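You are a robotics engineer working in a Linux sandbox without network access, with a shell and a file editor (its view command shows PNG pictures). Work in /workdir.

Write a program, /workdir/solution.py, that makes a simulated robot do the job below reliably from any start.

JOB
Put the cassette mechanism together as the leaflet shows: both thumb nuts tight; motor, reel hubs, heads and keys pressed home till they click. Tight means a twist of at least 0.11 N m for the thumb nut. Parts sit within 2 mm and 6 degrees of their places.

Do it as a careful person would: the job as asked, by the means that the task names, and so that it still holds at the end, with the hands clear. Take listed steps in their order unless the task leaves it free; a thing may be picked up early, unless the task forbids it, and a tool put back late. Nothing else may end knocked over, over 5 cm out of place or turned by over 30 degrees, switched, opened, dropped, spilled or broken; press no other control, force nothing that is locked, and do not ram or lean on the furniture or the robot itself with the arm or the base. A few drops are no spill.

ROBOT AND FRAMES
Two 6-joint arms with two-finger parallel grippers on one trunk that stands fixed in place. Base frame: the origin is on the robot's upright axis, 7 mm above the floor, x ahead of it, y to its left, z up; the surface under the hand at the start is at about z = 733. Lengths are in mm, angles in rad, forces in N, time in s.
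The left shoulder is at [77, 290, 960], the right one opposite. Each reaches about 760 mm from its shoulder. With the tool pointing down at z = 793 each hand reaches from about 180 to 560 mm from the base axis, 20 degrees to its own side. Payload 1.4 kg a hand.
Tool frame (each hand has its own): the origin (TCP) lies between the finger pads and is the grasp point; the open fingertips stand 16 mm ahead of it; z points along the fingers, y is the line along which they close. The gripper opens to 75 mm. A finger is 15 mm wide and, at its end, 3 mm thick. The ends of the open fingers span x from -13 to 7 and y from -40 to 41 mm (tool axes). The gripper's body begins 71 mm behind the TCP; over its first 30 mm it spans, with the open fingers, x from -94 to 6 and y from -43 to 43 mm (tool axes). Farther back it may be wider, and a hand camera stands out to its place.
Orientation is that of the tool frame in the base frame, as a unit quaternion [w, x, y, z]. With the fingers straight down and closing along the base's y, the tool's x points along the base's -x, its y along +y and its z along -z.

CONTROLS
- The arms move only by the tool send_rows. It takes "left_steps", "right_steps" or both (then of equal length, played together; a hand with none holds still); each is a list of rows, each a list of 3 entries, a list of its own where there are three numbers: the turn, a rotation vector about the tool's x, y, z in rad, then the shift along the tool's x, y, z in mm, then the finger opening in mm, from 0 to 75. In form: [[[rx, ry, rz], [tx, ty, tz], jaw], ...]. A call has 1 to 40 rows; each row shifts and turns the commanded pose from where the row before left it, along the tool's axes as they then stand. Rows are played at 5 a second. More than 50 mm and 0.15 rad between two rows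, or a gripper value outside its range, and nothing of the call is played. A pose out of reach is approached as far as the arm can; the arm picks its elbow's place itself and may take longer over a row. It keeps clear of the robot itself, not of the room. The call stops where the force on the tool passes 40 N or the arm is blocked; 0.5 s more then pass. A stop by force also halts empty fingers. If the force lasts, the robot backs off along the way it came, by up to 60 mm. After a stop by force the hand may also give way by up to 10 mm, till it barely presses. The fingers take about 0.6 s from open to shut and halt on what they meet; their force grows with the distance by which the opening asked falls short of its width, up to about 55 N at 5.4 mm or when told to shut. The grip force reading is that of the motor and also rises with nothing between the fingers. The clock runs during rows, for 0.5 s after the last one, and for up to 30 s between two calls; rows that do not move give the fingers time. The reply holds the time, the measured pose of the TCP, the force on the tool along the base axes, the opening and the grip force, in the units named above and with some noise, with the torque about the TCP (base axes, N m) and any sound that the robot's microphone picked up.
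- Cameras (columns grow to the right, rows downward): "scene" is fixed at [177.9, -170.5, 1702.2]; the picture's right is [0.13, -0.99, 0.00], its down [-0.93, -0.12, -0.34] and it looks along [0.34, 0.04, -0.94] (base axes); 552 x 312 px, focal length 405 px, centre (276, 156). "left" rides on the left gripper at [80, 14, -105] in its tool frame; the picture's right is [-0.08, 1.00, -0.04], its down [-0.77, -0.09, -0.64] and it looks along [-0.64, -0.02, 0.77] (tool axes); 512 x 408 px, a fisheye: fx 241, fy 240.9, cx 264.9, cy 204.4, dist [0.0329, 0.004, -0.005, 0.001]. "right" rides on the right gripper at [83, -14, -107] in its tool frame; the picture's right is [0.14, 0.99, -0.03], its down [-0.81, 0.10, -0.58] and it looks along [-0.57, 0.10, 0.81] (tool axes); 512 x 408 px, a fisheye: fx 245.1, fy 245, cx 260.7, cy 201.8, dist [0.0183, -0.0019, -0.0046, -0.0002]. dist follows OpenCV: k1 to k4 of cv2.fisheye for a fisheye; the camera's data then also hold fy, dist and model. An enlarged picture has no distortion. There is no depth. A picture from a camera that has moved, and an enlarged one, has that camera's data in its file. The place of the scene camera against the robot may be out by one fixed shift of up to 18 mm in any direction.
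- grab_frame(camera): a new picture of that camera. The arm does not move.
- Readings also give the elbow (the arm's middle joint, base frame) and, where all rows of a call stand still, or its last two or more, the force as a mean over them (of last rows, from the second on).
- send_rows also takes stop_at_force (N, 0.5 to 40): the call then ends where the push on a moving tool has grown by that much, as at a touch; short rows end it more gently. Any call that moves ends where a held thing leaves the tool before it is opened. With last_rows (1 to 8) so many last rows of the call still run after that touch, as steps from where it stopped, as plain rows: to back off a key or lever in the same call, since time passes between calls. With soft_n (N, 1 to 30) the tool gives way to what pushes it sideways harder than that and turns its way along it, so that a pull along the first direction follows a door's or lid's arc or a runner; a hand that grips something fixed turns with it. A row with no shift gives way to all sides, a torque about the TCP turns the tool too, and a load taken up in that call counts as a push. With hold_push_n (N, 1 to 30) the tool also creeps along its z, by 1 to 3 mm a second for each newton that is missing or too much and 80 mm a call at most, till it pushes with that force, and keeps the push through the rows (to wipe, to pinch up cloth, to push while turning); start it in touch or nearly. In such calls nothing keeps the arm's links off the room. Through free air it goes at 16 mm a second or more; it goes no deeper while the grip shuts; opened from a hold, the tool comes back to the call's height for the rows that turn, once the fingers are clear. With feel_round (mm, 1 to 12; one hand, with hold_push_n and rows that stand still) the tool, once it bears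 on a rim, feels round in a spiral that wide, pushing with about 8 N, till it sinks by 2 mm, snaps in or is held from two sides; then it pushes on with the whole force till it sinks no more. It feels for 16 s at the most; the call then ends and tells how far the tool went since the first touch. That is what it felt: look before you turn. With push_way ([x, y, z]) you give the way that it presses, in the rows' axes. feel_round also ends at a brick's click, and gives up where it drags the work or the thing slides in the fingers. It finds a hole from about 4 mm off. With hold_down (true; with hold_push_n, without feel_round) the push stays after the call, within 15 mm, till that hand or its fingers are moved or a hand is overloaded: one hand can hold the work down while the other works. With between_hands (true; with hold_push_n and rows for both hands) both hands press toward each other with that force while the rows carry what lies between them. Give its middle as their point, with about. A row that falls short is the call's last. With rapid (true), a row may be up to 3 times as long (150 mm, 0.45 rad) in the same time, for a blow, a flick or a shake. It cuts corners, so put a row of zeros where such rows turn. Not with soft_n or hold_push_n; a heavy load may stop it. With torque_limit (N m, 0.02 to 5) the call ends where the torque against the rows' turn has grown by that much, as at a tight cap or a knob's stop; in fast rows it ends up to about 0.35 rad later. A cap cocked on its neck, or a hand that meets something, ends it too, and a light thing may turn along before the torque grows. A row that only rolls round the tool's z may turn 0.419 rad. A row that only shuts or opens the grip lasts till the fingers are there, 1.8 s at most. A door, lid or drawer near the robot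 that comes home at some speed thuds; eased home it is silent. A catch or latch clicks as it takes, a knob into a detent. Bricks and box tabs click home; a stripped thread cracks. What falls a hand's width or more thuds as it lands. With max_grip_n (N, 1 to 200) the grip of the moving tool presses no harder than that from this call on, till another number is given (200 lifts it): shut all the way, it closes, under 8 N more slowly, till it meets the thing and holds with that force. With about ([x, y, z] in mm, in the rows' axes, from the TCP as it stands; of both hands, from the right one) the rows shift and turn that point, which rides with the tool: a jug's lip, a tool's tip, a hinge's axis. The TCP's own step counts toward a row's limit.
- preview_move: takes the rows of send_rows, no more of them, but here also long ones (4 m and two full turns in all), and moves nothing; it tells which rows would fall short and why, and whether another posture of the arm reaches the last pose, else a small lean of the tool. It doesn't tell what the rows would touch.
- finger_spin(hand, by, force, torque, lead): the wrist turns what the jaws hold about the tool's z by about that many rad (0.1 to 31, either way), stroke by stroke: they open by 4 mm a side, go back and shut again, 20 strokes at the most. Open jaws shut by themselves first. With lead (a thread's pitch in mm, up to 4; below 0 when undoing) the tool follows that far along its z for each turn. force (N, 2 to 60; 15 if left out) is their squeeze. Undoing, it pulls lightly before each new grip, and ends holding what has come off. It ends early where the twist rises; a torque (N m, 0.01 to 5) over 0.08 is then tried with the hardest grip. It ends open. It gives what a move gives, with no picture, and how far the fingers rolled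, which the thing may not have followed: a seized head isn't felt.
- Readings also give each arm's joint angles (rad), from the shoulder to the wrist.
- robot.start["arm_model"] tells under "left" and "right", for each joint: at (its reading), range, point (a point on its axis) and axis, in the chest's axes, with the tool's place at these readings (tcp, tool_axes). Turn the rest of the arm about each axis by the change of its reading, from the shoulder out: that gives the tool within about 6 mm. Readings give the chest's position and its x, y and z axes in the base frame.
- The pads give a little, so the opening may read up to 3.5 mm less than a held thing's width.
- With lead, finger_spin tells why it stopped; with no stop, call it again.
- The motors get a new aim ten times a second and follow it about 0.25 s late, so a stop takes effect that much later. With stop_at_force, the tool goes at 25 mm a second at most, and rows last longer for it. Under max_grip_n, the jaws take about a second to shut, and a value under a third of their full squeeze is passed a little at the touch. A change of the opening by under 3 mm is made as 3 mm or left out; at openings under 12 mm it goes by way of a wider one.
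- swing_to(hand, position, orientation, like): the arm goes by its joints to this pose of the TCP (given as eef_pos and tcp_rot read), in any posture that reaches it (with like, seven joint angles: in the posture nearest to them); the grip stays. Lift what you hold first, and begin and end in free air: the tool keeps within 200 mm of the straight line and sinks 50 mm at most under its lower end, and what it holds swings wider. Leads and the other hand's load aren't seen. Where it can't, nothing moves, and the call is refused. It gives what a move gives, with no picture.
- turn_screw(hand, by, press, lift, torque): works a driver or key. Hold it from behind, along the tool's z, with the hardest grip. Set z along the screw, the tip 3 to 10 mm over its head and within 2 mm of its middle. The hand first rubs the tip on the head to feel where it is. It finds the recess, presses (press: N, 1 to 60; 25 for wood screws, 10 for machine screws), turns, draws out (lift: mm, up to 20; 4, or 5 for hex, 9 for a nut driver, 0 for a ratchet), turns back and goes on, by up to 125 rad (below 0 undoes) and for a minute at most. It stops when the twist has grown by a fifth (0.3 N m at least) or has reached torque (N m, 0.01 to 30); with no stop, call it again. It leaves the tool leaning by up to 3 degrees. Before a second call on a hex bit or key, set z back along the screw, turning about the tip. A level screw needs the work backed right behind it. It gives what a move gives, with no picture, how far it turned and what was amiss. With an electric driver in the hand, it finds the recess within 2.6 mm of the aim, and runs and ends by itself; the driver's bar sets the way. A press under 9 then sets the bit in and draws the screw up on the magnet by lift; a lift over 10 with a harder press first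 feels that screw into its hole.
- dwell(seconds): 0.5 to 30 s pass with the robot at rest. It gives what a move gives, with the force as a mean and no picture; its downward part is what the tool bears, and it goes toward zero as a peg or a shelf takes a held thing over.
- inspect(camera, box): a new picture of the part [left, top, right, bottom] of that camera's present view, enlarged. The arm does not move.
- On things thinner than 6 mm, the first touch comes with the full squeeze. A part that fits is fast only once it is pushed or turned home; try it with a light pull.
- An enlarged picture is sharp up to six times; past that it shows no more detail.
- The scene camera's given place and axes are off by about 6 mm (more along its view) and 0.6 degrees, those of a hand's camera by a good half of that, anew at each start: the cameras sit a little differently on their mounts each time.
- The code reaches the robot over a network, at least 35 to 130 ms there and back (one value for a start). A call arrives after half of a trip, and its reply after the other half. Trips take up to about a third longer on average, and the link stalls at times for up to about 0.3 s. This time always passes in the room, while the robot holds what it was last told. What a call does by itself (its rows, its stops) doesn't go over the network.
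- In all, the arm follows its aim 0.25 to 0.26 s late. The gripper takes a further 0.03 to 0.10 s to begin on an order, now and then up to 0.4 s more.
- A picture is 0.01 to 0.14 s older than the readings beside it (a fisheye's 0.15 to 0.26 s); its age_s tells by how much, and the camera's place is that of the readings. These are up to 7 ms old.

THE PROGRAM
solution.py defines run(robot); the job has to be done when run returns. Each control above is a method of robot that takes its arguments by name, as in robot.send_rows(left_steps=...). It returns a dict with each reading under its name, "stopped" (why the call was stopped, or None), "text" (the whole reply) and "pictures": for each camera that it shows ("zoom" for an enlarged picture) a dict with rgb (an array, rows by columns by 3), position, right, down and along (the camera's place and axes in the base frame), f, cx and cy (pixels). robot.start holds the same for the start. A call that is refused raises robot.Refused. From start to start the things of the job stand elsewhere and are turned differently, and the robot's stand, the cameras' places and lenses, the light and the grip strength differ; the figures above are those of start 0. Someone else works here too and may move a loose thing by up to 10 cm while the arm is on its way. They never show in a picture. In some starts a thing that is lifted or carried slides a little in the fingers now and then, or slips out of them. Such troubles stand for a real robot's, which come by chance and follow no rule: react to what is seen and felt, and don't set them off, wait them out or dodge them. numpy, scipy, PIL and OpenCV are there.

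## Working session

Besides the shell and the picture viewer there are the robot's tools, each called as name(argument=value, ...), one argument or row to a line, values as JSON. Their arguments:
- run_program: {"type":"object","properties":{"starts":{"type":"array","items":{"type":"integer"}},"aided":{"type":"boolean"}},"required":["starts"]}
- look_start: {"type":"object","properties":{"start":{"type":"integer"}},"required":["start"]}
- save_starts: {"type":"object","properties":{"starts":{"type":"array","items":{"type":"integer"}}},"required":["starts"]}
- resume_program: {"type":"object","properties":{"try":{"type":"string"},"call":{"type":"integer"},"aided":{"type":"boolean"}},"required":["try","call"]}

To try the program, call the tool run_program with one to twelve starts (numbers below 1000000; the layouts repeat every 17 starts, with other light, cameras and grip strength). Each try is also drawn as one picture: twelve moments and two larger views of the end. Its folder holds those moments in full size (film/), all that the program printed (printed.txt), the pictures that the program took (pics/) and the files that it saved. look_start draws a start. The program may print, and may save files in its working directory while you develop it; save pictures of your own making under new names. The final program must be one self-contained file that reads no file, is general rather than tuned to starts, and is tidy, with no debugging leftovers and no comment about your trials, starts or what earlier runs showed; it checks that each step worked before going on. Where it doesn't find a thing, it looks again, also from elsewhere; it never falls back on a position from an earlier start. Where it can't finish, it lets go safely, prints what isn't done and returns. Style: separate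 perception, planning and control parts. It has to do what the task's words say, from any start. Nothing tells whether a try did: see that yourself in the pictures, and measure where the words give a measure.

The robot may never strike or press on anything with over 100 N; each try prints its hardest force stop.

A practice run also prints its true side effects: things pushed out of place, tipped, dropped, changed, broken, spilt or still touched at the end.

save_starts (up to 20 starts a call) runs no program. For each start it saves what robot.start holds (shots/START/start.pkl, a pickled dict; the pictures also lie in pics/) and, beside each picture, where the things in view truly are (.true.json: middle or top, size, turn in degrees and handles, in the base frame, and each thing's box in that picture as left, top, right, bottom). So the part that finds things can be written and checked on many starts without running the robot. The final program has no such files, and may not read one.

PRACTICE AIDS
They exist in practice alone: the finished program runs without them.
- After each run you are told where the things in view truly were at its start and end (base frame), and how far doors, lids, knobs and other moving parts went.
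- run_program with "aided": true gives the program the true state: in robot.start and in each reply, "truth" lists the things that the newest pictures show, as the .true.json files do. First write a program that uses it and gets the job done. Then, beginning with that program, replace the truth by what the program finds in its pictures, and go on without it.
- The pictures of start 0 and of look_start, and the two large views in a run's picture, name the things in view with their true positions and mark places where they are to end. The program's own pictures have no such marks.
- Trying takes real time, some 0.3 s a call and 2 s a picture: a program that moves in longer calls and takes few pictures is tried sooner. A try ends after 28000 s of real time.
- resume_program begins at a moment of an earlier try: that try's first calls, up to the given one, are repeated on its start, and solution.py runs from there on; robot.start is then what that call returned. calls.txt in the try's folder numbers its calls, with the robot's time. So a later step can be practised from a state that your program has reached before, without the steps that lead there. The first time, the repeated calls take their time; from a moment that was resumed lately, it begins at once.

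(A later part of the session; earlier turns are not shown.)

```bash
cd /workdir && cat src/s50*.py src/s55*.py
```

```text
# =====================================================================================
# PERCEPTION: taking pictures; finding the fingers, the board and the chassis
# =====================================================================================


def camera_frame(picture):
    left, _, right = np.linalg.svd(np.c_[picture["right"], picture["down"], picture["along"]])
    return pose(left @ right, picture["position"])


def fisheye_pixels(lens, points):
    """Where points in the camera's frame lie in its plain picture."""
    x, y, z = np.moveaxis(points, -1, 0)
    aside = np.hypot(x, y) + 1e-9
    angle = np.arctan2(aside, z)
    spread = angle * np.polyval(np.r_[lens["dist"][::-1], 1], np.minimum(angle, 1.5) ** 2) / aside
    return np.stack([lens["cx"] + lens["f"] * spread * x, lens["cy"] + lens["fy"] * spread * y], -1)


class Camera:
    """A hand's camera."""

    BODY = Model([loft(oblong(100, 110, (-44, 0)), -101, -58, "black", style="hidden")])

    def __init__(self, robot, arm):
        self.robot, self.arm = robot, arm
        self.lens = robot.start["pictures"][arm.hand]

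    @property
    def frame(self):
        return self.arm.tool @ self.arm.calibration.mount(self.arm.hand)

    def whole(self):
        return self.robot.grab_frame(camera=self.arm.hand)["pictures"][self.arm.hand]

    def view(self, point, radius):
        """An enlarged view of what lies within radius of a point."""
        frame = self.frame
        local = apply(inv(frame), point)
        size = np.array(self.lens["rgb"].shape[1::-1])
        half = np.clip(self.lens["f"] * np.arctan(radius / np.linalg.norm(local)), size[0] / 12, 150)
        middle = np.clip(fisheye_pixels(self.lens, local), half + (40, 0), size - half - (40, 0))
        box = [int(edge) for edge in np.r_[middle - half, middle + half]]
        view = View(self.robot.inspect(camera=self.arm.hand, box=box)["pictures"]["zoom"], frame)
        view.screens = [(finger_model(self.arm.width), self.arm.tool, 0.8), (self.BODY, self.arm.tool, 0)]
        return view


def find_fingers(view, tool, opening):
    """Fit the fingers as their own camera sees them."""
    view.screens = []
    model = finger_model(opening)
    edges = EdgeMap(view, apply(tool, model.middle), 0.9, level=False)
    guesses = edges.best(model, [shift(view.frame[:3, 2] * depth) @ tool for depth in np.arange(-12, 13, 3)], 16, 3)
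    return max((fit([view], model, guess, stiffness(0.006, 6), anchor=tool) for _, guess in guesses),
               key=lambda result: result.support)


def find_board(pictures):
    """The chassis' frame, roughly, from where the green board lies in fisheye pictures."""
    cell, level = 5.0, 745.0
    steps = np.arange(-750, 750, cell)
    points = np.stack(np.broadcast_arrays(450 + steps, steps[:, None], level), -1)
    total, count = np.zeros((2,) + points.shape[:2], np.float32)
    for picture in pictures:
        local = apply(inv(camera_frame(picture)), points)
        colours = cv2.remap(picture["rgb"].astype(np.float32), fisheye_pixels(picture, local).astype(np.float32), None,
                            cv2.INTER_LINEAR)
        seen = (colours.sum(2) > 90) & (local[..., 2] > 50)
        green = np.log((colours[..., 1] + 10) / (colours[..., 0] + 10))
        total += np.clip(green - np.median(green[seen]), 0, 0.25) * seen
        count += seen
    green, found = total / np.maximum(count, 1), []
    for degrees in range(-75, 76, 2):
        warp = cv2.getRotationMatrix2D((len(steps) / 2,) * 2, degrees, 1)
        turned = cv2.warpAffine(green, warp, green.shape)
        board, around, chassis = (cv2.boxFilter(turned, -1, (int(a / cell) | 1, int(b / cell) | 1), normalize=False)
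                                  for a, b in ((290, 695), (370, 775), (135, 185)))
        _, score, _, where = cv2.minMaxLoc(2 * board - around - 2 * chassis)
        middle = points[0, 0] + np.r_[cv2.invertAffineTransform(warp) @ (*where, 1) * cell, -BOARD_TOP]
        found.append((score, pose(rot((degrees - 90) * DEG * EZ), middle) @ shift(-CHASSIS_MIDDLE)))
    return max(found, key=lambda pair: pair[0])[1]


def find_chassis(view, model, guess):
    """Fit the chassis near a guess; failing that, search widely around it."""
    reaches = (15, 10, 7, 5, 3, 2, 2)
    result = fit([view], model, guess, stiffness(0.03, 10), reaches)
    if result.support > 0.6:
        return result
    edges = EdgeMap(view, apply(guess, model.middle), 3)
    guesses = [guess @ turn(degrees * DEG * EZ, model.middle) @ shift(0, 0, rise)
               for degrees in range(-15, 16, 3) for rise in range(-30, 31, 15)]
    return max([result] + [fit([view], model, frame, stiffness(0.06, 15), reaches)
                           for _, frame in edges.best(model, guesses, 30, 4)], key=lambda result: result.support)


def leaflet_frame(bench, behind, yaw=0.0):
    """The leaflet's frame if it stands so far behind the chassis."""
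    return bench.frame @ shift(20, behind, TABLE_TOP * bench.scale) @ turn(yaw * EZ) @ turn(LEAFLET_LEAN * EX)


def find_leaflet(views, bench):
    """Fit the leaflet's place and size; it stands on the table behind the board."""
    model = Model(leaflet_solids(), 3)
    guesses = [leaflet_frame(bench, behind, yaw * DEG) for behind in (140, 190) for yaw in range(-24, 25, 4)]
    prior = stiffness((0.002, 0.002, 0.1), (20, 20, 0.5), guesses[0])
    fits = []
    for view in views:
        edges = EdgeMap(view, apply(leaflet_frame(bench, 165), model.middle), 4.5)
        for size in (0.88, 0.92, 0.96, 1.0, 1.04):
            frame = edges.best(model.scaled(size), guesses, 16, 1)[0][1]
            result = fit(views, model.scaled(size), frame, prior, (10, 8, 6, 4, 3, 3), resize=True)
            fits.append(result._replace(scale=size * result.scale))
    return max(fits, key=lambda result: result.count)


def read_key_order(view, leaflet):
    """The keys from left to right by their colours in the leaflet's last drawing; None if it isn't clear."""
    model = Model(top_view_solids()).scaled(leaflet.scale)
    _, guess = EdgeMap(view, apply(leaflet.frame, model.middle), 1.2).place(model, leaflet.frame, 16)
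    drawing = fit([view], model, guess, stiffness(0.03, 15), (10, 7, 5, 3, 2))
    rim = np.array([(x, y) for x in (-3.5, -2, 2, 3.5) for y in (-3, 3)])
    pixels = view.project(apply(drawing.frame, leaflet.scale * np.insert(np.array(DRAWN_KEYS)[:, None] + rim, 2, 0, 2)))
    if drawing.support < 0.4 or not view.shows(pixels).all():
        return None
    colours = np.log(np.median(cv2.remap(view.rgb, pixels.astype(np.float32), None, cv2.INTER_LINEAR), 1) + 10.0)
    redness = colours[:, 0] - colours[:, 1]
    green, *plain, red = np.argsort(redness)
    grey, white = sorted(plain, key=lambda k: colours[k].sum())
    if min(redness[red] - redness[grey], redness[grey] - redness[green], (colours[white] - colours[grey]).mean()) < 0.1:
        return None
    return [{red: "record key", green: "play key", grey: "wind key", white: "stop key"}[k] for k in range(4)]


# =====================================================================================
# PERCEPTION: finding the parts
# =====================================================================================


def fit_part(views, kind, frame, prior, anchor=None, off=1.2):
    """Fit a part from a frame that is about off mm wrong: first its plain shape, then its teeth."""
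    anchor = frame if anchor is None else anchor
    reach = max(4, off * max(view.pixels_per_mm(frame[:3, 3]) for view in views))
    frame = fit(views, kind.plain, frame, prior, np.geomspace(reach, 3.5, 4), anchor, 350).frame
    if kind.plain is not kind.model:
        phases = [turn(2 * np.pi * k / 4 / kind.repeats * EZ) for k in range(4)]
        frame = max((fit(views, kind.model, frame @ phase, prior, (reach / 2 + 1, 3), anchor @ phase, 350)
                     for phase in phases), key=lambda result: result.support).frame
    if kind.large:  # the plate's upper and lower edges are easily mistaken for each other
        sight = unit(frame[:3, 3] - views[0].eye)
        frame = max((fit(views, kind.model, shift(depth * sight) @ frame, prior, (4, 3, 2), anchor, 350)
                     for depth in (-3, -1.5, 0, 1.5, 3)), key=lambda result: result.support).frame
    if kind.round:
        anchor = anchor @ turn(step_between(anchor, frame)[2] * EZ)
    return fit(views, kind.model, frame, prior, (3, 2, 2), anchor)


def untwisted(kind, result, frame):
    """The fit of a round part, turned about its axis to head like an earlier frame."""
    if kind.round:
        result = result._replace(frame=pose(rot(swing(frame[:3, 2], result.frame[:3, 2])) @ frame[:3, :3], result.frame[:3, 3]))
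    return result


def refind_lying(view, kind, frame):
    """Fit a part that should lie about as it was seen before."""
    edges = EdgeMap(view, apply(frame, kind.model.middle), max(0.6, kind.model.radius / 50))
    prior = stiffness((0.04, 0.04, 0.2), (6, 6, 3), frame)
    guesses = [shift(0, 0, rise) @ frame for rise in (-8, -4, 0, 4)]
    return untwisted(kind, max((fit_part([view], kind, guess, prior, frame) for _, guess in edges.best(kind.plain, guesses, 22, 2)),
                               key=lambda result: result.support), frame)


def refind_held(view, kind, frame, tool):
    """Fit a part in the fingers, between whose pads it may have slid or turned."""
    prior = stiffness((0.05, 0.1, 0.05), (2, 0.7, 2), inv(tool) @ frame)
    results = [fit_part([view], kind, frame, prior)]
    if results[0].support < 0.7:
        edges = EdgeMap(view, apply(frame, kind.model.middle), max(0.6, kind.model.radius / 50), level=False)
        guesses = [shift(depth * unit(frame[:3, 3] - view.eye)) @ turn(degrees * DEG * tool[:3, 1], apply(tool, (0, 0, 12))) @ frame
                   for degrees in range(-24, 25, 6) for depth in (-5, 0, 5)]
        results += [fit_part([view], kind, guess, prior, frame) for _, guess in edges.best(kind.plain, guesses, 16, 3)]
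    return untwisted(kind, max(results, key=lambda result: result.support), frame)


# What the parts' colours may look like: least and most of log(red / green), log(blue / green), log(brightness).
COLOURS = {"white": ((-0.2, -0.4, 4.5), (0.25, 0.2, 6)), "steel": ((-0.25, -0.5, 3.8), (0.25, 0.2, 6)),
           "black": ((-0.3, -0.6, 2), (0.3, 0.2, 4.6)), "yellow": ((-0.05, -2, 4), (0.5, -0.5, 6)),
           "brass": ((-0.1, -2, 3.5), (0.55, -0.3, 6)), "blue": ((-1, 0.1, 3), (0, 1, 6)),
           "red": ((0.45, -1, 3), (2, 0.4, 6)), "green": ((-1.5, -1, 3), (-0.25, 0, 6)),
           "maroon": ((0.22, -1.2, 3), (0.9, 0.1, 5.1)), "can": ((-0.2, -1.5, 3.8), (1.1, 0.1, 6)),
           "orange": ((0.25, -2, 4), (1.2, -0.3, 6))}
LEEWAY = {"motor": 0.15, "reel hub": 0.1}  # for what mirrors, or has faint edges


def hues(pixels):
    red, green, blue = np.log(pixels + 10.0).T
    return np.stack([red - green, blue - green, (red + green + blue) / 3], -1)


def colour_misfit(view, kind, frame):
    """How far the colour seen where the part would be lies outside what it may be."""
    pixels = view.rgb[view.covered([(kind.plain, frame)]) > view.covered(view.screens[:1])][::3]
    if len(pixels) < 8:
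        return 1.0
    seen = hues(np.median(pixels, 0))
    return np.linalg.norm(seen - np.clip(seen, *COLOURS[kind.colour]))


def colour_near(view, kind, spot):
    """Whether the kind's colour, or that of the large plate's label, shows at all around a spot."""
    around = np.stack(np.meshgrid(*[np.arange(-16, 17.0)] * 2), -1) * view.pixels_per_mm(spot) + view.project(spot)
    seen = hues(cv2.remap(view.rgb, around.astype(np.float32), None, cv2.INTER_LINEAR).reshape(-1, 3))
    return (np.abs(seen - np.clip(seen, *COLOURS["orange" if kind.large else kind.colour])).max(1) < 0.05).sum() > 15


def fixture_mask(view, bench, width):
    """The edges of the board and the chassis in a view."""
    return grown(view.dotted(np.vstack([outline(view, model, bench.frame)[1] for model in (bench.board, bench.chassis)])), width)


def unexplained_spots(view, bench):
    """Points where the picture shows something compact that isn't known for sure yet, the plainest first."""
    across, down, noise = view.slopes(0.9)
    xx, xy, yy = (across * across).sum(2), (across * down).sum(2), (down * down).sum(2)
    known = view.screens[:1] + [(part.kind.plain, part.frame) for part in bench.parts if part.sure] + [
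        (Model(leaflet_solids()[:1], 99).scaled(bench.leaflet.scale), bench.leaflet.frame),
        (Model(bench.board.solids[2:], 99).scaled(bench.scale), bench.frame)]
    ignored = view.covered(known) | fixture_mask(view, bench, 0) | (view.rgb.max(2) < 8)
    weight = (1 - grown(ignored, 4)) / (xx + yy + 60 * noise ** 2)
    xx, xy, yy = (cv2.GaussianBlur(term * weight, (0, 0), 8) for term in (xx, xy, yy))
    roundness = (xx + yy) / 2 - np.hypot((xx - yy) / 2, xy)
    peaks = np.argwhere((roundness > 0.05) & (roundness == cv2.dilate(roundness, np.ones((21, 21), np.uint8))))
    peaks = peaks[np.argsort(-roundness[tuple(peaks.T)])]
    return view.on_level(peaks[:, ::-1], bench.board_top + 3)


def guesses_at(bench, kind, eye, spot, unusual):
    """Frames in which a part may lie on the line of sight to a spot: the usual ways, or all others."""
    usual = len(kind.stands) if "head" in kind.name else 1
    floors = bench.floors(spot, kind.model.radius + 8)
    slope = unit([bench.beyond_board(spot + axis) - bench.beyond_board(spot) for axis in np.eye(3)])
    lies = [(down, floor, 0) for down in (kind.rests[usual:] if unusual else kind.rests[:usual]) for floor in floors]
    if unusual and len(floors) > 1:
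        lies += [(down, floors[0], degrees) for down in kind.rests[:usual]
                 for degrees in np.array([13, 26, 39]) * min(1, 22 / kind.model.radius)]
    frames = []
    for down, floor, degrees in lies:
        lean, rest = turn(degrees * DEG * np.cross(EZ, slope)), kind.resting(down, 0, np.zeros(3))
        for yaw in [0] if kind.round and abs(down[2]) > 0.99 else np.arange(0, 360, 5 if kind.large else 15):
            frame = lean @ turn(yaw * DEG * EZ) @ rest
            middle = apply(frame, kind.model.middle)
            height = floor + middle[2] - kind.foot(frame)
            frames.append(shift(eye + (spot - eye) * (height - eye[2]) / (spot[2] - eye[2]) - middle) @ frame)
    return frames


def likeness(view, fixtures, kind, frame):
    """How well a part there accounts for a view (0..1): it is in sight, it has the right colour, its
    edges are in the picture, and the picture has no others there. Edges on the fixtures' mask count less."""
    chosen, pixels, normals, lengths = outline(view, kind.model, frame)
    grain = view.pixels_per_mm(frame[:3, 3])
    region = grown(view.covered([(kind.plain, frame)]), 2 + 3 * grain) > grown(view.covered(view.screens[:1]), 3)
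    if len(chosen) < 20 or not region.any():
        return 0.0
    in_sight = len(chosen) / len(kind.model.visible_edges(apply(inv(frame), view.eye)))
    offsets, belief = nearest_edges(view, pixels, normals, 2)
    lengths *= 1 - 0.7 * fixtures[tuple(pixels.round().astype(int).T[::-1])]
    found = lengths * belief * np.exp(-0.5 * (offsets / 1.2) ** 2) / lengths.sum()
    support = min(found.sum(), 4 * np.linalg.eigvalsh((normals.T * found) @ normals)[0])

    across, down = (slope[region] for slope in view.slopes(0.9)[:2])
    power = (across ** 2 + down ** 2).sum(1)
    strong = power > 0.04 * np.percentile(power, 98)
    distance, nearest = cKDTree(pixels).query(np.argwhere(region)[strong, ::-1], 3)
    square = ((across[strong, None] * normals[nearest, :1] + down[strong, None] * normals[nearest, 1:]) ** 2).sum(2)
    matched = np.clip((3.2 + 0.15 * grain - distance) / 1.5, 0, 1) * np.clip((square / power[strong, None] - 0.5) / 0.3, 0, 1)
    accounted = np.average(matched.max(1), weights=(power * (1 - 0.85 * fixtures[region]))[strong])
    return support * accounted * min(1, in_sight / 0.8) - colour_misfit(view, kind, frame) + LEEWAY.get(kind.name, 0)


def recognise(view, bench, spot, kinds):
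    """The part of one of these kinds that the view most likely shows at a spot, or None."""
    view = view.among(bench.things(sure=True), spot, 45)
    fixtures = fixture_mask(view, bench, 2 + 2 * view.pixels_per_mm(spot))
    kinds = [kind for kind in kinds if colour_near(view, kind, spot)]
    maps, best = {}, Part(None, None, 0.42)
    for unusual in (False, True):
        guesses = []
        for kind in kinds:
            cell = 2.2 if kind.large else 1.0
            edges = maps[cell] = maps.get(cell) or EdgeMap(view, spot, cell)
            span = int((min(0.9 * kind.model.radius, 24) + 5) / cell)
            guesses += [(score - colour_misfit(view, kind, frame), kind, frame)
                        for score, frame in edges.best(kind.plain, guesses_at(bench, kind, view.eye, spot, unusual), span, 4)]
        for _, kind, frame in sorted(guesses, key=lambda guess: -guess[0])[:7]:
            tilt = 0.15 if unusual else 0.03
            frame = fit_part([view], kind, frame, stiffness((tilt, tilt, 0.2), (6, 6, 2), frame), off=2.5 * cell).frame
            part = Part(kind, frame, likeness(view, fixtures, kind, frame) - 0.08 * (frame[2, 2] < -0.7))
            best = max(best, part, key=lambda part: part.likeness)
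        if best.likeness > 0.7:
            break
    return best if best.kind else None
```

```bash
cd /workdir && cat src/s60*.py src/s70*.py
```

```text
# =====================================================================================
# PLANNING: free room, routes and places to look from
# =====================================================================================

PLATFORM = loft(oblong(240, 860, (50, 0)), 790, 870, "black")  # the plate that carries the arms


def finger_points():
    """Points on the shut fingers in the tool's frame; the last column tells how each moves as they open."""
    points = []
    for z in np.r_[np.arange(16, -12, -3.5), np.arange(-12, -40, -4.5)]:
        back, inner, outer = (np.interp(-z, -FINGER[:, 0], FINGER[:, k]) for k in (1, 2, 3))
        across = np.linspace(back, FINGER_FRONT, 5)
        section = [(x, outer) for x in across] + [(x, inner) for x in (across if z > 15 else across[::4])]
        points += [(x, side * y, z, 1, side / 2) for x, y in section for side in (1, -1)]
    return np.array(points, np.float32)


def body_points(camera):
    """Points on the gripper's body, the wrist and the camera, in the same form."""
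    points = [(x, y, z) for x in np.linspace(-94, 6, 6) for y in np.linspace(-43, 43, 5) for z in (-71, -101)
              if x in (-94, 6) or abs(y) == 43]
    points += [(x, y, z) for x, y in circle(38, 6, (-44, 0)) for z in (-135, -170, -205)]
    points += [camera + corner for corner in itertools.product((-11, 11), repeat=3)]
    points += [camera + (x, 0, -12) for x in (-30, -55)]
    return np.c_[points, np.ones(len(points)), np.zeros(len(points))].astype(np.float32)


def placed(frames, points, openings=0.0):
    """Such points for an array of frames, as x, y and z arrays."""
    columns = np.concatenate([frames[:, :3], frames[:, :3, 1:2] * np.reshape(openings, (-1, 1, 1))], 2)
    return np.swapaxes(columns.astype(np.float32), 0, 1) @ points.T


class Room:
    """Maps of how high things stand, each thing widened by a tight, an easy or a wide margin."""

    CORNER, SIZE = np.array([40, -760]), (960, 1520)
    FINGERS = finger_points()

    def __init__(self, bench, calibration, without=None):
        self.bench, self.calibration = bench, calibration
        self.bodies = {hand: body_points(calibration.mount(hand)[:3, 3]) for hand in SIDES}
        solids = [moved(solid, frame * (model.scale, model.scale, model.scale, 1))
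                  for model, frame in bench.things(without) for solid in model.solids]
        self.heights = np.full(self.SIZE, bench.table_top, np.float32)
        self._paint(self.heights, solids + self._leaflet_steps())
        self.tight, self.easy = (cv2.dilate(self.heights, cv2.getStructuringElement(cv2.MORPH_ELLIPSE, (n, n)))
                                 for n in (3, 7))
        self.wide = self.heights.copy()
        self._paint(self.wide, [PLATFORM])
        self.wide = cv2.dilate(self.wide, np.ones((21, 21), np.uint8))
        self.transit = np.maximum(self.wide, np.float32(bench.board_top + 24))

    def _leaflet_steps(self):
        """The leaning leaflet as a stair that stands a little before it, with its prop behind."""
        frame, (width, height) = self.bench.leaflet.frame, LEAFLET_SIZE * self.bench.leaflet.scale + 16
        strips = [moved(loft(oblong(width, 6, (0, y)), -4, 3, "white"), frame) for y in np.arange(3, height, 6)]
        return strips + [strips[-1]._replace(low=strips[-1].low + 80 * unit(frame[:3, 1] * (1, 1, 0)))]

    def _paint(self, heights, solids):
        for corners in sorted((np.vstack([s.low, s.high]) for s in solids), key=lambda c: c[:, 2].max()):
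            hull = cv2.convexHull(np.round((corners[:, 1::-1] - self.CORNER[::-1]) * 16).astype(np.int32))
            cv2.fillConvexPoly(heights, hull, float(corners[:, 2].max()), shift=4)

    def level(self, heights, x, y):
        rows = np.clip(x - np.float32(self.CORNER[0] - 0.5), 0, self.SIZE[0] - 1).astype(np.int32)
        columns = np.clip(y - np.float32(self.CORNER[1] - 0.5), 0, self.SIZE[1] - 1).astype(np.int32)
        return heights.ravel()[rows * self.SIZE[1] + columns]

    def clearance(self, heights, tools, points, openings=0.0):
        """For each tool frame, the least height of the points over a map."""
        openings, least = np.broadcast_to(openings, len(tools)), [np.zeros(0)]
        for k in range(0, len(tools), 1500):
            x, y, z = placed(tools[k:k + 1500], points, openings[k:k + 1500])
            least.append((z - self.level(heights, x, y)).min(1))
        return np.concatenate(least)

    def roomy(self, tools, widths):
        """Whether the fingers can open generously there."""
        return self.clearance(self.easy, tools, self.FINGERS, widths + EASY_GAP) > TIP_CLEARANCE

    def pose_costs(self, hand, tools, widths):
        """How awkward it is to come straight down to each tool frame; inf where it can't be done."""
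        shape = tools.shape[:-2]
        tools, widths = tools.reshape(-1, 4, 4), np.broadcast_to(widths, shape).ravel()
        costs = np.zeros(len(tools))
        left = np.flatnonzero((tools[:, 2, 2] < -0.5) & (tools[:, 1, 3] * SIDES[hand] > -230))
        left = left[self.clearance(self.tight, tools[left], self.FINGERS[:20], widths[left] + TIGHT_GAP) > TIP_CLEARANCE]
        for rise in (0, 45):
            room = joint_room(self.calibration.motor_joints(hand, shift(0, 0, rise) @ tools[left]))
            costs[left] += 0.06 / np.maximum(room, 0.02)
            left = left[room > 0.03]
        body = self.clearance(self.wide, tools[left], self.bodies[hand])
        costs[left] += 5 / np.maximum(body, 3)
        left = left[body > 4]
        left = left[self.clearance(self.tight, tools[left], self.FINGERS, widths[left] + TIGHT_GAP) > TIP_CLEARANCE]
        result = np.full(len(tools), np.inf)
        result[left] = costs[left] + 3 * (1 + tools[left, 2, 2]) + 1.5 * ~self.roomy(tools[left], widths[left])
        return result.reshape(shape)

    def passable(self, hand, corners, points, opening):
        """Whether the arm keeps clear on straight joint moves through these postures."""
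        joints = np.vstack([np.linspace(a, b, 2 + int(np.abs(b - a).max() / 0.02)) for a, b in zip(corners, corners[1:])])
        tools = self.calibration.tool(hand, Posture(joints, 0.0))
        clear = self.clearance(self.transit, tools, points, opening)
        gone = np.r_[0, np.cumsum(np.linalg.norm(np.diff(tools[:, :2, 3], axis=0), axis=1))]
        needed = np.minimum(np.minimum(clear[0] + 0.7 * gone, clear[-1] + 0.7 * (gone[-1] - gone)) - 3, 14)
        return (clear > needed).all()

    def route(self, hand, start, goal, opening, load=()):
        """Postures to go through from start to goal; load: the corners of what is held, in the tool's frame."""
        points = np.vstack([self.FINGERS[::3], self.bodies[hand]] + [np.r_[corner, 1, 0] for corner in load])
        ends = forward(hand, np.array([start, goal]))
        inward = unit((ARM_BASE[hand] - ends[:, :3, 3]) * (1, 1, 0))
        for rise, retreat in ((0, 0), (20, 0), (40, 0), (70, 0), (40, 50), (70, 90), (120, 0), (120, 90), (190, 0), (190, 130)):
            raised = ends.copy()
            raised[:, 2, 3] = np.maximum(ends[:, 2, 3], ends[:, 2, 3].min() + rise)
            raised[:, :3, 3] += inward * np.clip(ends[:, :1, 3] - 400, 0, retreat)
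            vias = list(np.clip(backward(hand, raised), JOINT_LOW + 0.02, JOINT_HIGH - 0.02))
            halfway = (vias[0] + vias[1]) / 2
            for middle in ([], [halfway + (0, -0.1, 0.08, 0, 0, 0)], [halfway + (0, -0.3, 0.3, 0, 0, 0)]):
                corners = [start, vias[0], *middle, vias[1], goal]
                if joint_room(np.array(corners[1:-1])).min() > 0 and self.passable(hand, corners, points, opening):
                    return corners[1:]
        return None

    def free_spots(self, count):
        """Points spread over the bare board, within easy reach of an arm."""
        bare = (np.abs(self.heights - self.bench.board_top) < 0.5).astype(np.uint8)
        space = cv2.distanceTransform(bare, cv2.DIST_L2, 3)[::8, ::8]
        spots = np.argwhere(space > 26) * 8 + self.CORNER
        reach = np.array([np.linalg.norm(spots - base[:2], axis=1) for base in ARM_BASE.values()])
        worth = np.minimum(space[space > 26], 80) - 0.1 * reach.max(0) - np.maximum(reach.min(0) - 480, 0)
        worth -= np.maximum(260 - spots[:, 0], 0)
        chosen, apart = [], np.full(len(spots), 90.0)
        for _ in range(min(count, len(spots))):
            chosen.append(spots[np.argmax(worth + 1.5 * apart)])
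            apart = np.minimum(apart, np.linalg.norm(spots - chosen[-1], axis=1))
        return [np.r_[spot, self.bench.board_top] for spot in chosen]

    def under(self, kind, frame):
        """The height of what lies under a part."""
        return float(self.level(self.heights, *apply(frame, kind.plain.corners).T[:2]).max())

    def lies_free(self, kind, frame):
        """Whether a part would touch nothing but the board there."""
        low, high = kind.plain.corners.min(0), kind.plain.corners.max(0)
        grid = np.stack(np.meshgrid(*[np.linspace(a, b, 2 + int((b - a) / 14)) for a, b in zip(low, high)]), -1)
        x, y, _ = apply(frame, grid.reshape(-1, 3)).T
        return np.abs(self.level(self.wide, x, y) - self.bench.board_top).max() < 0.5


class Lookouts:
    """A stock of safe postures above the bench, from which to choose where a hand's camera looks from."""

    BEST_SIGHT = unit([0, -0.35, 1])  # in the camera's frame, clear of the fingers

    def __init__(self, hand, room):
        draw = np.random.default_rng(1).uniform
        count = 12000
        joints = draw((-1.5, -0.6, 0.7, 0, -0.7, -1.7), (1.5, 1.3, 2.6, 0, 0.7, 1.7), (count, 6))
        joints[:, 3] = np.pi - draw(-0.3, 1.1, count) - joints[:, 1] - joints[:, 2]
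        tools = room.calibration.tool(hand, Posture(joints, 0.0))
        height, aside = tools[:, 2, 3] - room.bench.board_top, tools[:, 1, 3] * SIDES[hand]
        good = np.flatnonzero((joint_room(joints) > 0.1) & (height < 260) & (aside > -120) & (aside < 470)
                              & (tools[:, 0, 3] > 220))
        points = np.vstack([room.FINGERS[::3], room.bodies[hand]])
        good = good[room.clearance(cv2.dilate(room.transit, np.ones((51, 51), np.uint8)), tools[good], points, 75) > 45]
        self.joints, self.cameras = joints[good], tools[good] @ room.calibration.mount(hand)

    def sight(self, points):
        """For each lookout and point: its distance, the sine of the view's slope, its angle off the best line."""
        rays = np.reshape(points, (1, -1, 3)) - self.cameras[:, None, :3, 3]
        distance = np.linalg.norm(rays, axis=2)
        along = (rays * (self.cameras[:, None, :3, :3] @ self.BEST_SIGHT)).sum(2) / distance
        return distance, -rays[..., 2] / distance, np.arccos(np.clip(along, -1, 1))

    def costs(self, point, distance, steepness=0.75):
        """How poorly each lookout shows a point from about that far, and at least that steeply."""
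        away, slope, off = (column[:, 0] for column in self.sight(point))
        return (np.log(away / distance) / 0.25) ** 2 + (off / 0.3) ** 4 + (np.maximum(steepness - slope, 0) / 0.12) ** 2


# =====================================================================================
# PLANNING: how to take a part, and where to
# =====================================================================================

EASY_GAP, TIGHT_GAP = 10.0, 4.5  # how much wider than a part the fingers open
TIP_CLEARANCE = 0.8
REGRASP_COST = 6.0

# grasp: the tool in the part's frame; goal: the part's frame where it is let go, or None for its seat.
Carry = namedtuple("Carry", "hand grasp width opening goal cost")


class Grasps:
    """The ways to hold a kind of part, by grip and side, by angle round the closing line, and by place on the pads."""

    STEP = 10 * DEG

    def __init__(self, kind):
        frames, costs, widths = [], [], []
        fineness = 2 if kind.model.radius < 14 and not kind.round else 1
        on_pad = np.array([(x, 0, z) for x in np.linspace(-4.5, 3, 3 * fineness + 1) for z in np.linspace(11, 17, 4 * fineness + 1)])
        for grip, side in itertools.product(kind.grips, (1, -1)):
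            if kind.round and grip.axis == 1 and side < 0:
                continue
            closing = side * np.eye(3)[grip.axis]
            along = np.array([rot(angle * closing) @ (EX if grip.axis == 2 else -EZ)
                              for angle in np.arange(0, 2 * np.pi - 1e-6, self.STEP)])
            rotations = np.stack([np.cross(closing, along), np.broadcast_to(closing, along.shape), along], -1)
            tools = np.array([[pose(r, grip.middle - r @ place) for place in on_pad] for r in rotations])
            frames.append(tools)
            costs.append(self._costs(grip, tools))
            widths.append(np.full(tools.shape[:2], grip.size[grip.axis]))
        self.frames, self.costs, self.widths = np.array(frames), np.array(costs), np.array(widths)

    @staticmethod
    def _costs(grip, tools):
        """Grasps cost the more, the less of the grip's faces the pads cover."""
        spread = np.array(list(itertools.product(np.linspace(-0.45, 0.45, 10), repeat=2)))
        face = grip.middle + np.insert(spread, grip.axis, 0, 1) * grip.size
        x, _, z = np.moveaxis((face - tools[..., None, :3, 3]) @ tools[..., :3, :3], -1, 0)
        covered = np.clip(np.minimum(np.minimum(15.5 - z, FINGER_FRONT - x), x + 8.5) / 2, 0, 1).mean(-1)
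        extent = np.linalg.norm(np.delete(grip.size, grip.axis)) * covered ** (0.7 if grip.size.min() > 2 else 1)
        costs = np.where(extent > 0.7, 10 / np.maximum(extent, 0.7), np.inf)
        if grip.flanged:
            lowest = placed(tools.reshape(-1, 4, 4), Room.FINGERS)[2].min(1).reshape(costs.shape)
            costs[lowest < grip.middle[2] - grip.size[2] / 2 + TIP_CLEARANCE] = np.inf
        return costs


class CarryPlanner:
    """Finds the next carry on a part's cheapest way to its seat, by way of the board where needed."""

    def __init__(self, room, kind, seat_frame):
        self.room, self.kind, self.grasps = room, kind, Grasps(kind)
        self.to_seat = self._holding(seat_frame[None])[0][0]
        self.stops = None

    def _holding(self, frames):
        """Cost, by frame, hand and grasp, of holding the part there; and as which of its twins."""
        usable = np.isfinite(self.grasps.costs)
        costs = np.full((len(frames), len(SIDES)) + usable.shape, np.inf, np.float32)
        twins = np.zeros(costs.shape, np.uint8)
        batch = max(1, 48 // len(self.kind.twins))
        for k in range(0, len(frames), batch):
            tools = (frames[k:k + batch, None] @ self.kind.twins)[:, :, None] @ self.grasps.frames[usable]
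            for h, hand in enumerate(SIDES):
                each = self.room.pose_costs(hand, tools, self.grasps.widths[usable])
                costs[k:k + batch, h][:, usable], twins[k:k + batch, h][:, usable] = each.min(1), each.argmin(1)
        return costs, twins

    def _survey_stops(self):
        """For each hand and grasp, the best way to set the part down so that it gets to its seat later."""
        kind = self.kind
        frames = np.array([frame for spot in self.room.free_spots(10) for down in kind.stands
                           for yaw in np.arange(0, 360, 360 if kind.round and down[2] else 60 if kind.round else 20)
                           for frame in [kind.resting(down, yaw * DEG, spot)] if self.room.lies_free(kind, frame)])
        frames = frames.reshape(-1, 4, 4)
        holding, twins = self._holding(frames)
        setting, leans = holding.copy(), np.zeros(holding.shape, np.int8)
        most = int(kind.lean * DEG / Grasps.STEP + 0.01)
        for lean in range(-most, most + 1):
            askew = np.roll(holding, -lean, 3) + np.float32(0.5 * abs(lean) ** 1.4)
            leans[askew < setting], setting = lean, np.minimum(setting, askew)
        onward, totals = self.to_seat, setting
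        for _ in range(3):
            worth = (holding + (self.grasps.costs + onward).astype(np.float32)).min((1, 2, 3, 4), keepdims=True)
            totals = setting + worth + REGRASP_COST
            onward = np.minimum(self.to_seat, totals.min(0, initial=np.inf))
        self.stops = frames, twins, leans, totals

    def plan(self, frame, avoid=()):
        """The best carry from where the part lies, or None; avoid: carries that failed."""
        taking, twins = (array[0] for array in self._holding(frame[None]))
        grasps = self.kind.twins[twins] @ self.grasps.frames
        taking = taking + self.grasps.costs
        for carry in avoid:
            h = list(SIDES).index(carry.hand)
            taking[h] += 2 * (np.abs((grasps[h] - carry.grasp)[..., :3, :3]).max((-1, -2)) < 0.3)
        totals = taking + self.to_seat
        if totals.min() > 2.2 * REGRASP_COST:
            if self.stops is None:
                self._survey_stops()
            totals = np.minimum(totals, taking + self.stops[3].min(0, initial=np.inf))
        best = np.unravel_index(totals.argmin(), totals.shape)
        if not np.isfinite(totals[best]):
            return None
        width = self.grasps.widths[best[1:]]
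        gap = EASY_GAP if self.room.roomy((frame @ grasps[best])[None], width)[0] else TIGHT_GAP
        goal = None if taking[best] + self.to_seat[best] <= totals[best] else self._stop(*best) @ inv(grasps[best])
        return Carry(list(SIDES)[best[0]], grasps[best], width, width + gap, goal, totals[best])

    def _stop(self, hand, grip, angle, place):
        """The tool's frame where a part held like this is best let go."""
        frames, twins, leans, totals = self.stops
        stop = totals[:, hand, grip, angle, place].argmin()
        angle = (angle + int(leans[stop, hand, grip, angle, place])) % totals.shape[3]
        return frames[stop] @ self.kind.twins[twins[stop, hand, grip, angle, place]] @ self.grasps.frames[grip, angle, place]


def plan_turning(room, kind, frame):
    """The hand and grasp that turn a nut on its post the farthest at a stroke: the carry that
    starts a stroke, and the stroke's angle; None if it can't be turned."""
    grasps, count, options = Grasps(kind), len(kind.twins), []
    usable = grasps.costs[0] < 3.5
    frames, width = grasps.frames[0][usable], grasps.widths[0, 0, 0]
    for hand in SIDES:
        costs = room.pose_costs(hand, (frame @ kind.twins)[:, None] @ frames, width + EASY_GAP - TIGHT_GAP)
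        worst = costs
        for steps in range(1, count // 2):
            worst = np.maximum(worst, np.roll(costs, steps, 0))
            totals = worst + grasps.costs[0][usable] + 2 * count / steps
            twin, grasp = np.unravel_index(totals.argmin(), totals.shape)
            carry = Carry(hand, kind.twins[twin] @ frames[grasp], width, width + EASY_GAP, None, totals.min())
            options.append((carry, 2 * np.pi * steps / count))
    best = min(options, key=lambda option: option[0].cost)
    return best if np.isfinite(best[0].cost) else None


# =====================================================================================
# CONTROL: one arm
# =====================================================================================


class Setback(Exception):
    """A step didn't go as planned; it may be tried again."""


def read_tool(reply, hand):
    w, x, y, z = reply[f"{hand}_tcp_rot"]
    return pose(Rotation.from_quat([x, y, z, w]).as_matrix(), reply[f"{hand}_eef_pos"])


class Arm:
    """Drives an arm by its joints. They stick, slip and give, so moves are trimmed by how the last ones
    ended, and pushes go through their springs."""

    LAG = DEG * np.array([0.13, 0.42, 0.25, 0.15, 0.27, 0.23])  # how far friction keeps a joint behind
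    TRAIL = 3.5  # and the tool, as it goes up or down
    STIFFNESS = np.array([80, 80, 80, 10, 10, 10.0])  # N m a radian

    def __init__(self, robot, hand, calibration):
        self.robot, self.hand, self.calibration = robot, hand, calibration
        self.opening, self.play, self.clicked = 75.0, np.zeros(6), False
        self._read(robot.start)
        self.command = self.joints

    def _read(self, reply):
        self.read_tool = read_tool(reply, self.hand)
        self.joints = backward(self.hand, self.read_tool)
        self.width = reply[f"{self.hand}_gripper_width"]
        self.force = np.array(reply[f"{self.hand}_contact_force"])
        self.torque = np.array(reply[f"{self.hand}_wrist_torque"])
        self.clicked |= any(sound in reply["text"] for sound in ("snap", "click"))

    @property
    def posture(self):
        return Posture(self.joints, self.play)

    @property
    def tool(self):
        return self.calibration.tool(self.hand, self.posture)

    @property
    def aim(self):
        """Where the command would have the tool."""
        return self.calibration.tool(self.hand, Posture(self.command, 0.0))

    def joints_for(self, tool):
        return self.calibration.motor_joints(self.hand, tool)

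    def _rows(self, target):
        """Rows that take the command to these joints."""
        for count in itertools.count(1):
            frames = forward(self.hand, np.linspace(self.command, target, count + 1))
            steps = np.array([step_between(a, b) for a, b in zip(frames, frames[1:])])
            if np.linalg.norm(steps[:, :3], axis=1).max() < 0.145 and np.linalg.norm(steps[:, 3:], axis=1).max() < 45:
                self.play = np.clip(self.play + (target - self.command) / (self.LAG + 0.1 * DEG), -1, 1)
                self.command = target
                return [[step[:3].tolist(), step[3:].tolist(), float(self.opening)] for step in steps]

    def follow(self, postures, **options):
        """Command these joints one after the other."""
        rows = [row for posture in postures for row in self._rows(posture)]
        for k in range(0, len(rows), 40):
            reply = self.robot.send_rows(**{f"{self.hand}_steps": rows[k:k + 40]}, **options)
            self._read(reply)
            if reply["stopped"] or "out of reach" in reply["text"]:
                self.command = self.joints
                raise Setback(f"the {self.hand} arm was stopped: {reply['stopped'] or 'out of reach'}")

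    def go(self, postures):
        """Follow the postures and come to rest."""
        self.follow([*postures, postures[-1]])

    def twist(self, point):
        """The torque on the tool about the upright through a point (N m)."""
        return (self.torque + np.cross(self.tool[:3, 3] - point, self.force) / 1000)[2]

    def line(self, start, end, pace=3.0):
        """Commands that lead straight from one tool frame to another."""
        step = step_between(start, end)
        shares = np.linspace(0, 1, 2 + int(np.linalg.norm(step[3:]) / pace))[1:]
        return self.joints_for(np.array([nudge(start, share * step) for share in shares]))

    def descend(self, tool, height):
        """Go up to a height over a frame and come straight down to it.
        On the way the first joint comes from one side, which takes up its play."""
        top = shift(0, 0, height + self.TRAIL) @ tool
        down = self.line(top, shift(0, 0, -self.TRAIL) @ tool)
        down[:3, 0] += DEG * np.array([0.55, 0.35, 0.15])
        self.go([*self.line(self.aim, top, 20), self.joints_for(top), *down])

    def trim(self, tool, share):
        """Take a share of how far the tool is off a frame to be an error of all commands."""
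        off = self.joints_for(self.tool) - self.joints_for(tool)
        self.command = self.command + share * off

    def sink(self, depth):
        self.go(self.line(self.aim, shift(0, 0, -depth) @ self.aim))

    def rise(self, height):
        self.go(self.line(self.aim, shift(0, 0, height + self.TRAIL) @ self.tool, 6))

    def relax(self):
        """Stop pressing on whatever the tool touches."""
        self.go([(self.command + self.joints) / 2, self.joints])

    def pushing(self, point, force):
        """The change of command that presses on a point with a force (N)."""
        to_read = self.read_tool @ inv(self.tool)
        torques = to_read[:3, :3] @ force / 1000 @ jacobian(self.hand, self.joints, apply(to_read, point))[3:]
        return torques * (1 / self.STIFFNESS + self.calibration.errors[self.hand][1]) + self.LAG * np.tanh(
            torques / (self.STIFFNESS * self.LAG))

    def set_fingers(self, opening, **options):
        self.opening = min(opening, 75.0)
        self.follow([self.command] * 2, **options)
```

```bash
cd /workdir && cat src/s80*.py
```

```text
# =====================================================================================
# CONTROL: moving about the bench and looking round
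# =====================================================================================


def raised_posture(hand, place, yaw):
    side = SIDES[hand]
    return backward(hand, pose(rot(side * yaw * EZ) @ rot(-0.45 * EY) @ TOOL_DOWN, np.multiply(place, (1, side, 1))))


class Station:
    """The two arms with their cameras at the bench. One arm works at a time, while the other waits aside."""

    OVERVIEW = {hand: raised_posture(hand, (330, 330, 1040), -0.35) for hand in SIDES}
    ASIDE = {hand: raised_posture(hand, (290, 450, 1040), 0.3) for hand in SIDES}

    def __init__(self, robot):
        start = robot.start
        self.calibration = Calibration({hand: inv(read_tool(start, hand)) @ camera_frame(start["pictures"][hand])
                                        for hand in SIDES})
        self.arms = {hand: Arm(robot, hand, self.calibration) for hand in SIDES}
        self.cameras = {hand: Camera(robot, arm) for hand, arm in self.arms.items()}
        self.at_work = set(SIDES)
        self.bench = self.lookouts = None

    def room(self, without=None):
        return Room(self.bench, self.calibration, without)

    def travel(self, hand, goal, held=None):
        """Go to a posture by a clear route."""
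        for other in self.at_work - {hand}:
            self.step_aside(other)
        self.at_work.add(hand)
        self._go(hand, goal, held)

    def step_aside(self, hand):
        self._go(hand, self.ASIDE[hand])
        self.at_work.discard(hand)

    def _go(self, hand, goal, held=None):
        arm = self.arms[hand]
        load = apply(inv(arm.tool) @ held.frame, held.kind.plain.corners[::3]) if held else ()
        route = self.room(held).route(hand, arm.joints, goal, arm.opening, load)
        if route is None:
            raise Setback(f"the {hand} arm has no clear way")
        arm.go(route + [goal])

    def set_bench(self, behind=None, leaflet=None):
        """Take the bench to be where the calibration has it; an unseen leaflet is taken to stand close behind."""
        self.bench = Bench(self.calibration.chassis, self.calibration.scale, leaflet)
        if leaflet is None:
            self.bench.leaflet = Fit(leaflet_frame(self.bench, behind), 0, 0, 0, None, 1.3)
        room = self.room()
        self.lookouts = {hand: Lookouts(hand, room) for hand in SIDES}

    def get_bearings(self):
        """Find the board, and learn the errors of both arms by looking at the chassis from many sides."""
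        for hand, arm in self.arms.items():
            arm.go([self.OVERVIEW[hand]])
        self.calibration.chassis = find_board([camera.whole() for camera in self.cameras.values()])
        for hand, arm in self.arms.items():
            arm.go([self.ASIDE[hand]])
        self.at_work.clear()
        self.set_bench(behind=70)
        for hand in sorted(SIDES, key=lambda hand: np.linalg.norm(ARM_BASE[hand] - self.bench.frame[:3, 3])):
            self._calibrate(hand)

    def _calibrate(self, hand):
        arm, calibration = self.arms[hand], self.calibration
        visited, sightings, fingers = [], 0, 0
        while sightings < 9 or fingers < 2:
            if len(visited) > 18:
                raise Setback(f"the {hand} camera can't make out the chassis and its own fingers")
            middle, lookouts = apply(calibration.chassis, CHASSIS_MIDDLE), self.lookouts[hand]
            costs = lookouts.costs(middle, (330, 260, 180)[sightings % 3], (0.75, 0.6)[sightings % 2])
            if visited:
                costs -= 2.5 * np.linalg.norm(lookouts.joints[:, None] - visited, axis=2).min(1)
            visited.append(lookouts.joints[costs.argmin()])
            arm.opening = 75 - 20 * (fingers == 1)
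            self.travel(hand, visited[-1])
            if fingers < 2:
                fingers += self._sight_fingers(hand)
            view = self.cameras[hand].view(middle, 135 if sightings else 190)
            seen = find_chassis(view, self.bench.chassis.scaled(calibration.scale / self.bench.scale), calibration.chassis)
            if seen.support > 0.55 and seen.count > 120:
                calibration.add(hand, arm.posture, inv(view.frame) @ seen.frame)
                sightings += 1
                if sightings in (1, 3, 9):
                    calibration.solve()
                    self.set_bench(behind=115)

    def _sight_fingers(self, hand):
        arm = self.arms[hand]
        view = self.cameras[hand].view(apply(arm.tool, (0, 0, 0)), 25 + 0.6 * arm.width)
        seen = find_fingers(view, arm.tool, arm.width)
        if seen.support > 0.6:
            doubt = np.linalg.inv(seen.information) + np.linalg.inv(stiffness(0.002, 0.15))
            self.calibration.finger_fits.append(
                (hand, inv(view.frame) @ seen.frame, np.linalg.cholesky(np.linalg.inv(doubt)).T))
        return seen.support > 0.6

    def views_of(self, point, radius, distance, steepness=0.75, hands=tuple(SIDES)):
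        """Views of a point from one lookout after another, each from a new side."""
        eyes = []
        while True:
            options = []
            for hand in hands:
                lookouts = self.lookouts[hand]
                costs = lookouts.costs(point, distance, steepness) + 1.5 * (hand not in self.at_work)
                costs += 0.4 * np.abs(lookouts.joints - self.arms[hand].joints).max(1)
                for eye in eyes:
                    costs += 6 * np.exp(8 * (unit(lookouts.cameras[:, :3, 3] - point) @ unit(eye - point) - 1))
                options.append((costs.min(), hand, costs.argmin()))
            _, hand, best = min(options)
            self.arms[hand].opening = 75
            self.travel(hand, self.lookouts[hand].joints[best])
            view = self.cameras[hand].view(point, radius)
            eyes.append(view.eye)
            yield view

    def read_leaflet(self):
        """Find the leaflet, and read from it in which order the keys go."""
        views, leaflet = [], None
        for view in itertools.islice(self.views_of(apply(leaflet_frame(self.bench, 170), (15, 150, 0)), 300, 480, 0), 5):
            views = views[-1:] + [view]
            leaflet = find_leaflet(views, self.bench)
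            if leaflet.support > 0.55 and leaflet.count > 200:
                break
        else:
            raise Setback("the leaflet wasn't found")
        self.set_bench(leaflet=leaflet)
        drawing = apply(leaflet.frame, leaflet.scale * Model(top_view_solids()).middle)
        orders = []
        for view in itertools.islice(self.views_of(drawing, 75, 280, 0), 6):
            order = read_key_order(view, leaflet)
            if order and order in orders:
                return order
            orders.append(order)
        raise Setback("the order of the keys couldn't be read from the leaflet")

    def missing(self, names):
        """Which of the parts named aren't known for sure."""
        return Counter(names) - Counter(part.kind.name for part in self.bench.parts if part.sure)

    def search(self, names, looks, near=None):
        """Look over the bench, first near a point, till all the parts named are known or the looks are spent."""
        bench = self.bench
        grid = np.stack(np.meshgrid(np.arange(-540, 541, 24), np.arange(-264, 313, 24), [BOARD_TOP]), -1).reshape(-1, 3)
        cells = apply(bench.frame, bench.scale * (grid + np.r_[BOARD_MIDDLE, 0]))
        on_leaflet = apply(inv(bench.leaflet.frame), cells)
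        cells = cells[bench.on_table(cells) & (cells[:, 0] > 150)
                      & ((np.abs(on_leaflet[:, 0]) > LEAFLET_SIZE[0] / 2) | (on_leaflet[:, 2] > 0))]
        chance = np.exp(-np.maximum(bench.beyond_board(cells) - 50, 0) / 25)
        if near is not None:
            chance *= 0.02 + np.exp(-(np.linalg.norm(cells - near, axis=1) / 110) ** 2)
        covers, tried = {}, []
        for hand, lookouts in self.lookouts.items():
            distance, slope, off = lookouts.sight(cells)
            covers[hand] = ((distance < 350) & (off < 0.47)) * np.clip((slope - 0.5) / 0.25, 0, 1).astype(np.float32)
        for look in range(looks):
            if not self.missing(names):
                return
            gains = {hand: covers[hand] @ chance * (1 if hand in self.at_work else 0.6) for hand in SIDES}
            hand = max(gains, key=lambda hand: gains[hand].max())
            camera, lookouts, best = self.cameras[hand], self.lookouts[hand], gains[hand].argmax()
            self.arms[hand].opening = 75
            self.travel(hand, lookouts.joints[best])
            view = camera.view(apply(camera.frame, 100 * Lookouts.BEST_SIGHT), 62)
            spots = unexplained_spots(view, bench)
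            likely = (bench.beyond_board(spots) < 70 + 8 * look) & bench.on_table(spots)
            if near is None and look < 10:
                likely &= ~bench.on_chassis(spots)
            for spot in spots[likely & view.shows_well(spots)][:20]:
                if self.missing(names) and sum(np.linalg.norm(spot - other) < 12 for other in tried) < 2:
                    tried.append(spot)
                    self._identify(camera, view, spot)
            chance *= 1 - 0.92 * covers[hand][best] * view.shows_well(cells)
            covers[hand][np.linalg.norm(lookouts.cameras[:, :3, 3] - view.eye, axis=1) < 70] *= 0.6

    def _identify(self, camera, view, spot):
        """Look closely at a spot of a wide view, and note the part that lies there."""
        bench = self.bench
        there = [part for part in bench.parts if part.kind.plain.hides(
            apply(inv(part.frame), view.eye), apply(inv(part.frame), [2 * spot - view.eye]), 2)[0]]
        if any(part.sure for part in there):
            return
        bench.parts = [part for part in bench.parts if part not in there]
        for large in (True, False):
            found = recognise(view if large else camera.view(spot, 42), bench, spot,
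                              [kind for kind in bench.kinds.values() if kind.large == large])
            if found and all(np.linalg.norm(found.middle - other.middle) > 10 for other in bench.parts if other.sure):
                there.append(found)
                if found.likeness > 0.7:
                    break
        bench.parts += sorted(there, key=lambda part: part.likeness)[-1:]

    def look_again(self, part):
        """Look closely at where a part should lie, and note what lies there in its stead; that may be None."""
        bench, found = self.bench, []
        bench.parts.remove(part)
        kinds = [kind for kind in bench.kinds.values() if kind.large == part.kind.large]
        for view in itertools.islice(self.views_of(part.middle, part.kind.model.radius + 25, 200, 0.65), 3):
            found += filter(None, [recognise(view, bench, part.middle, kinds)])
            if found and found[-1].likeness > 0.62:
                break
        best = max(found, key=lambda part: part.likeness, default=None)
        bench.parts += [best] if best else []
        return best
```

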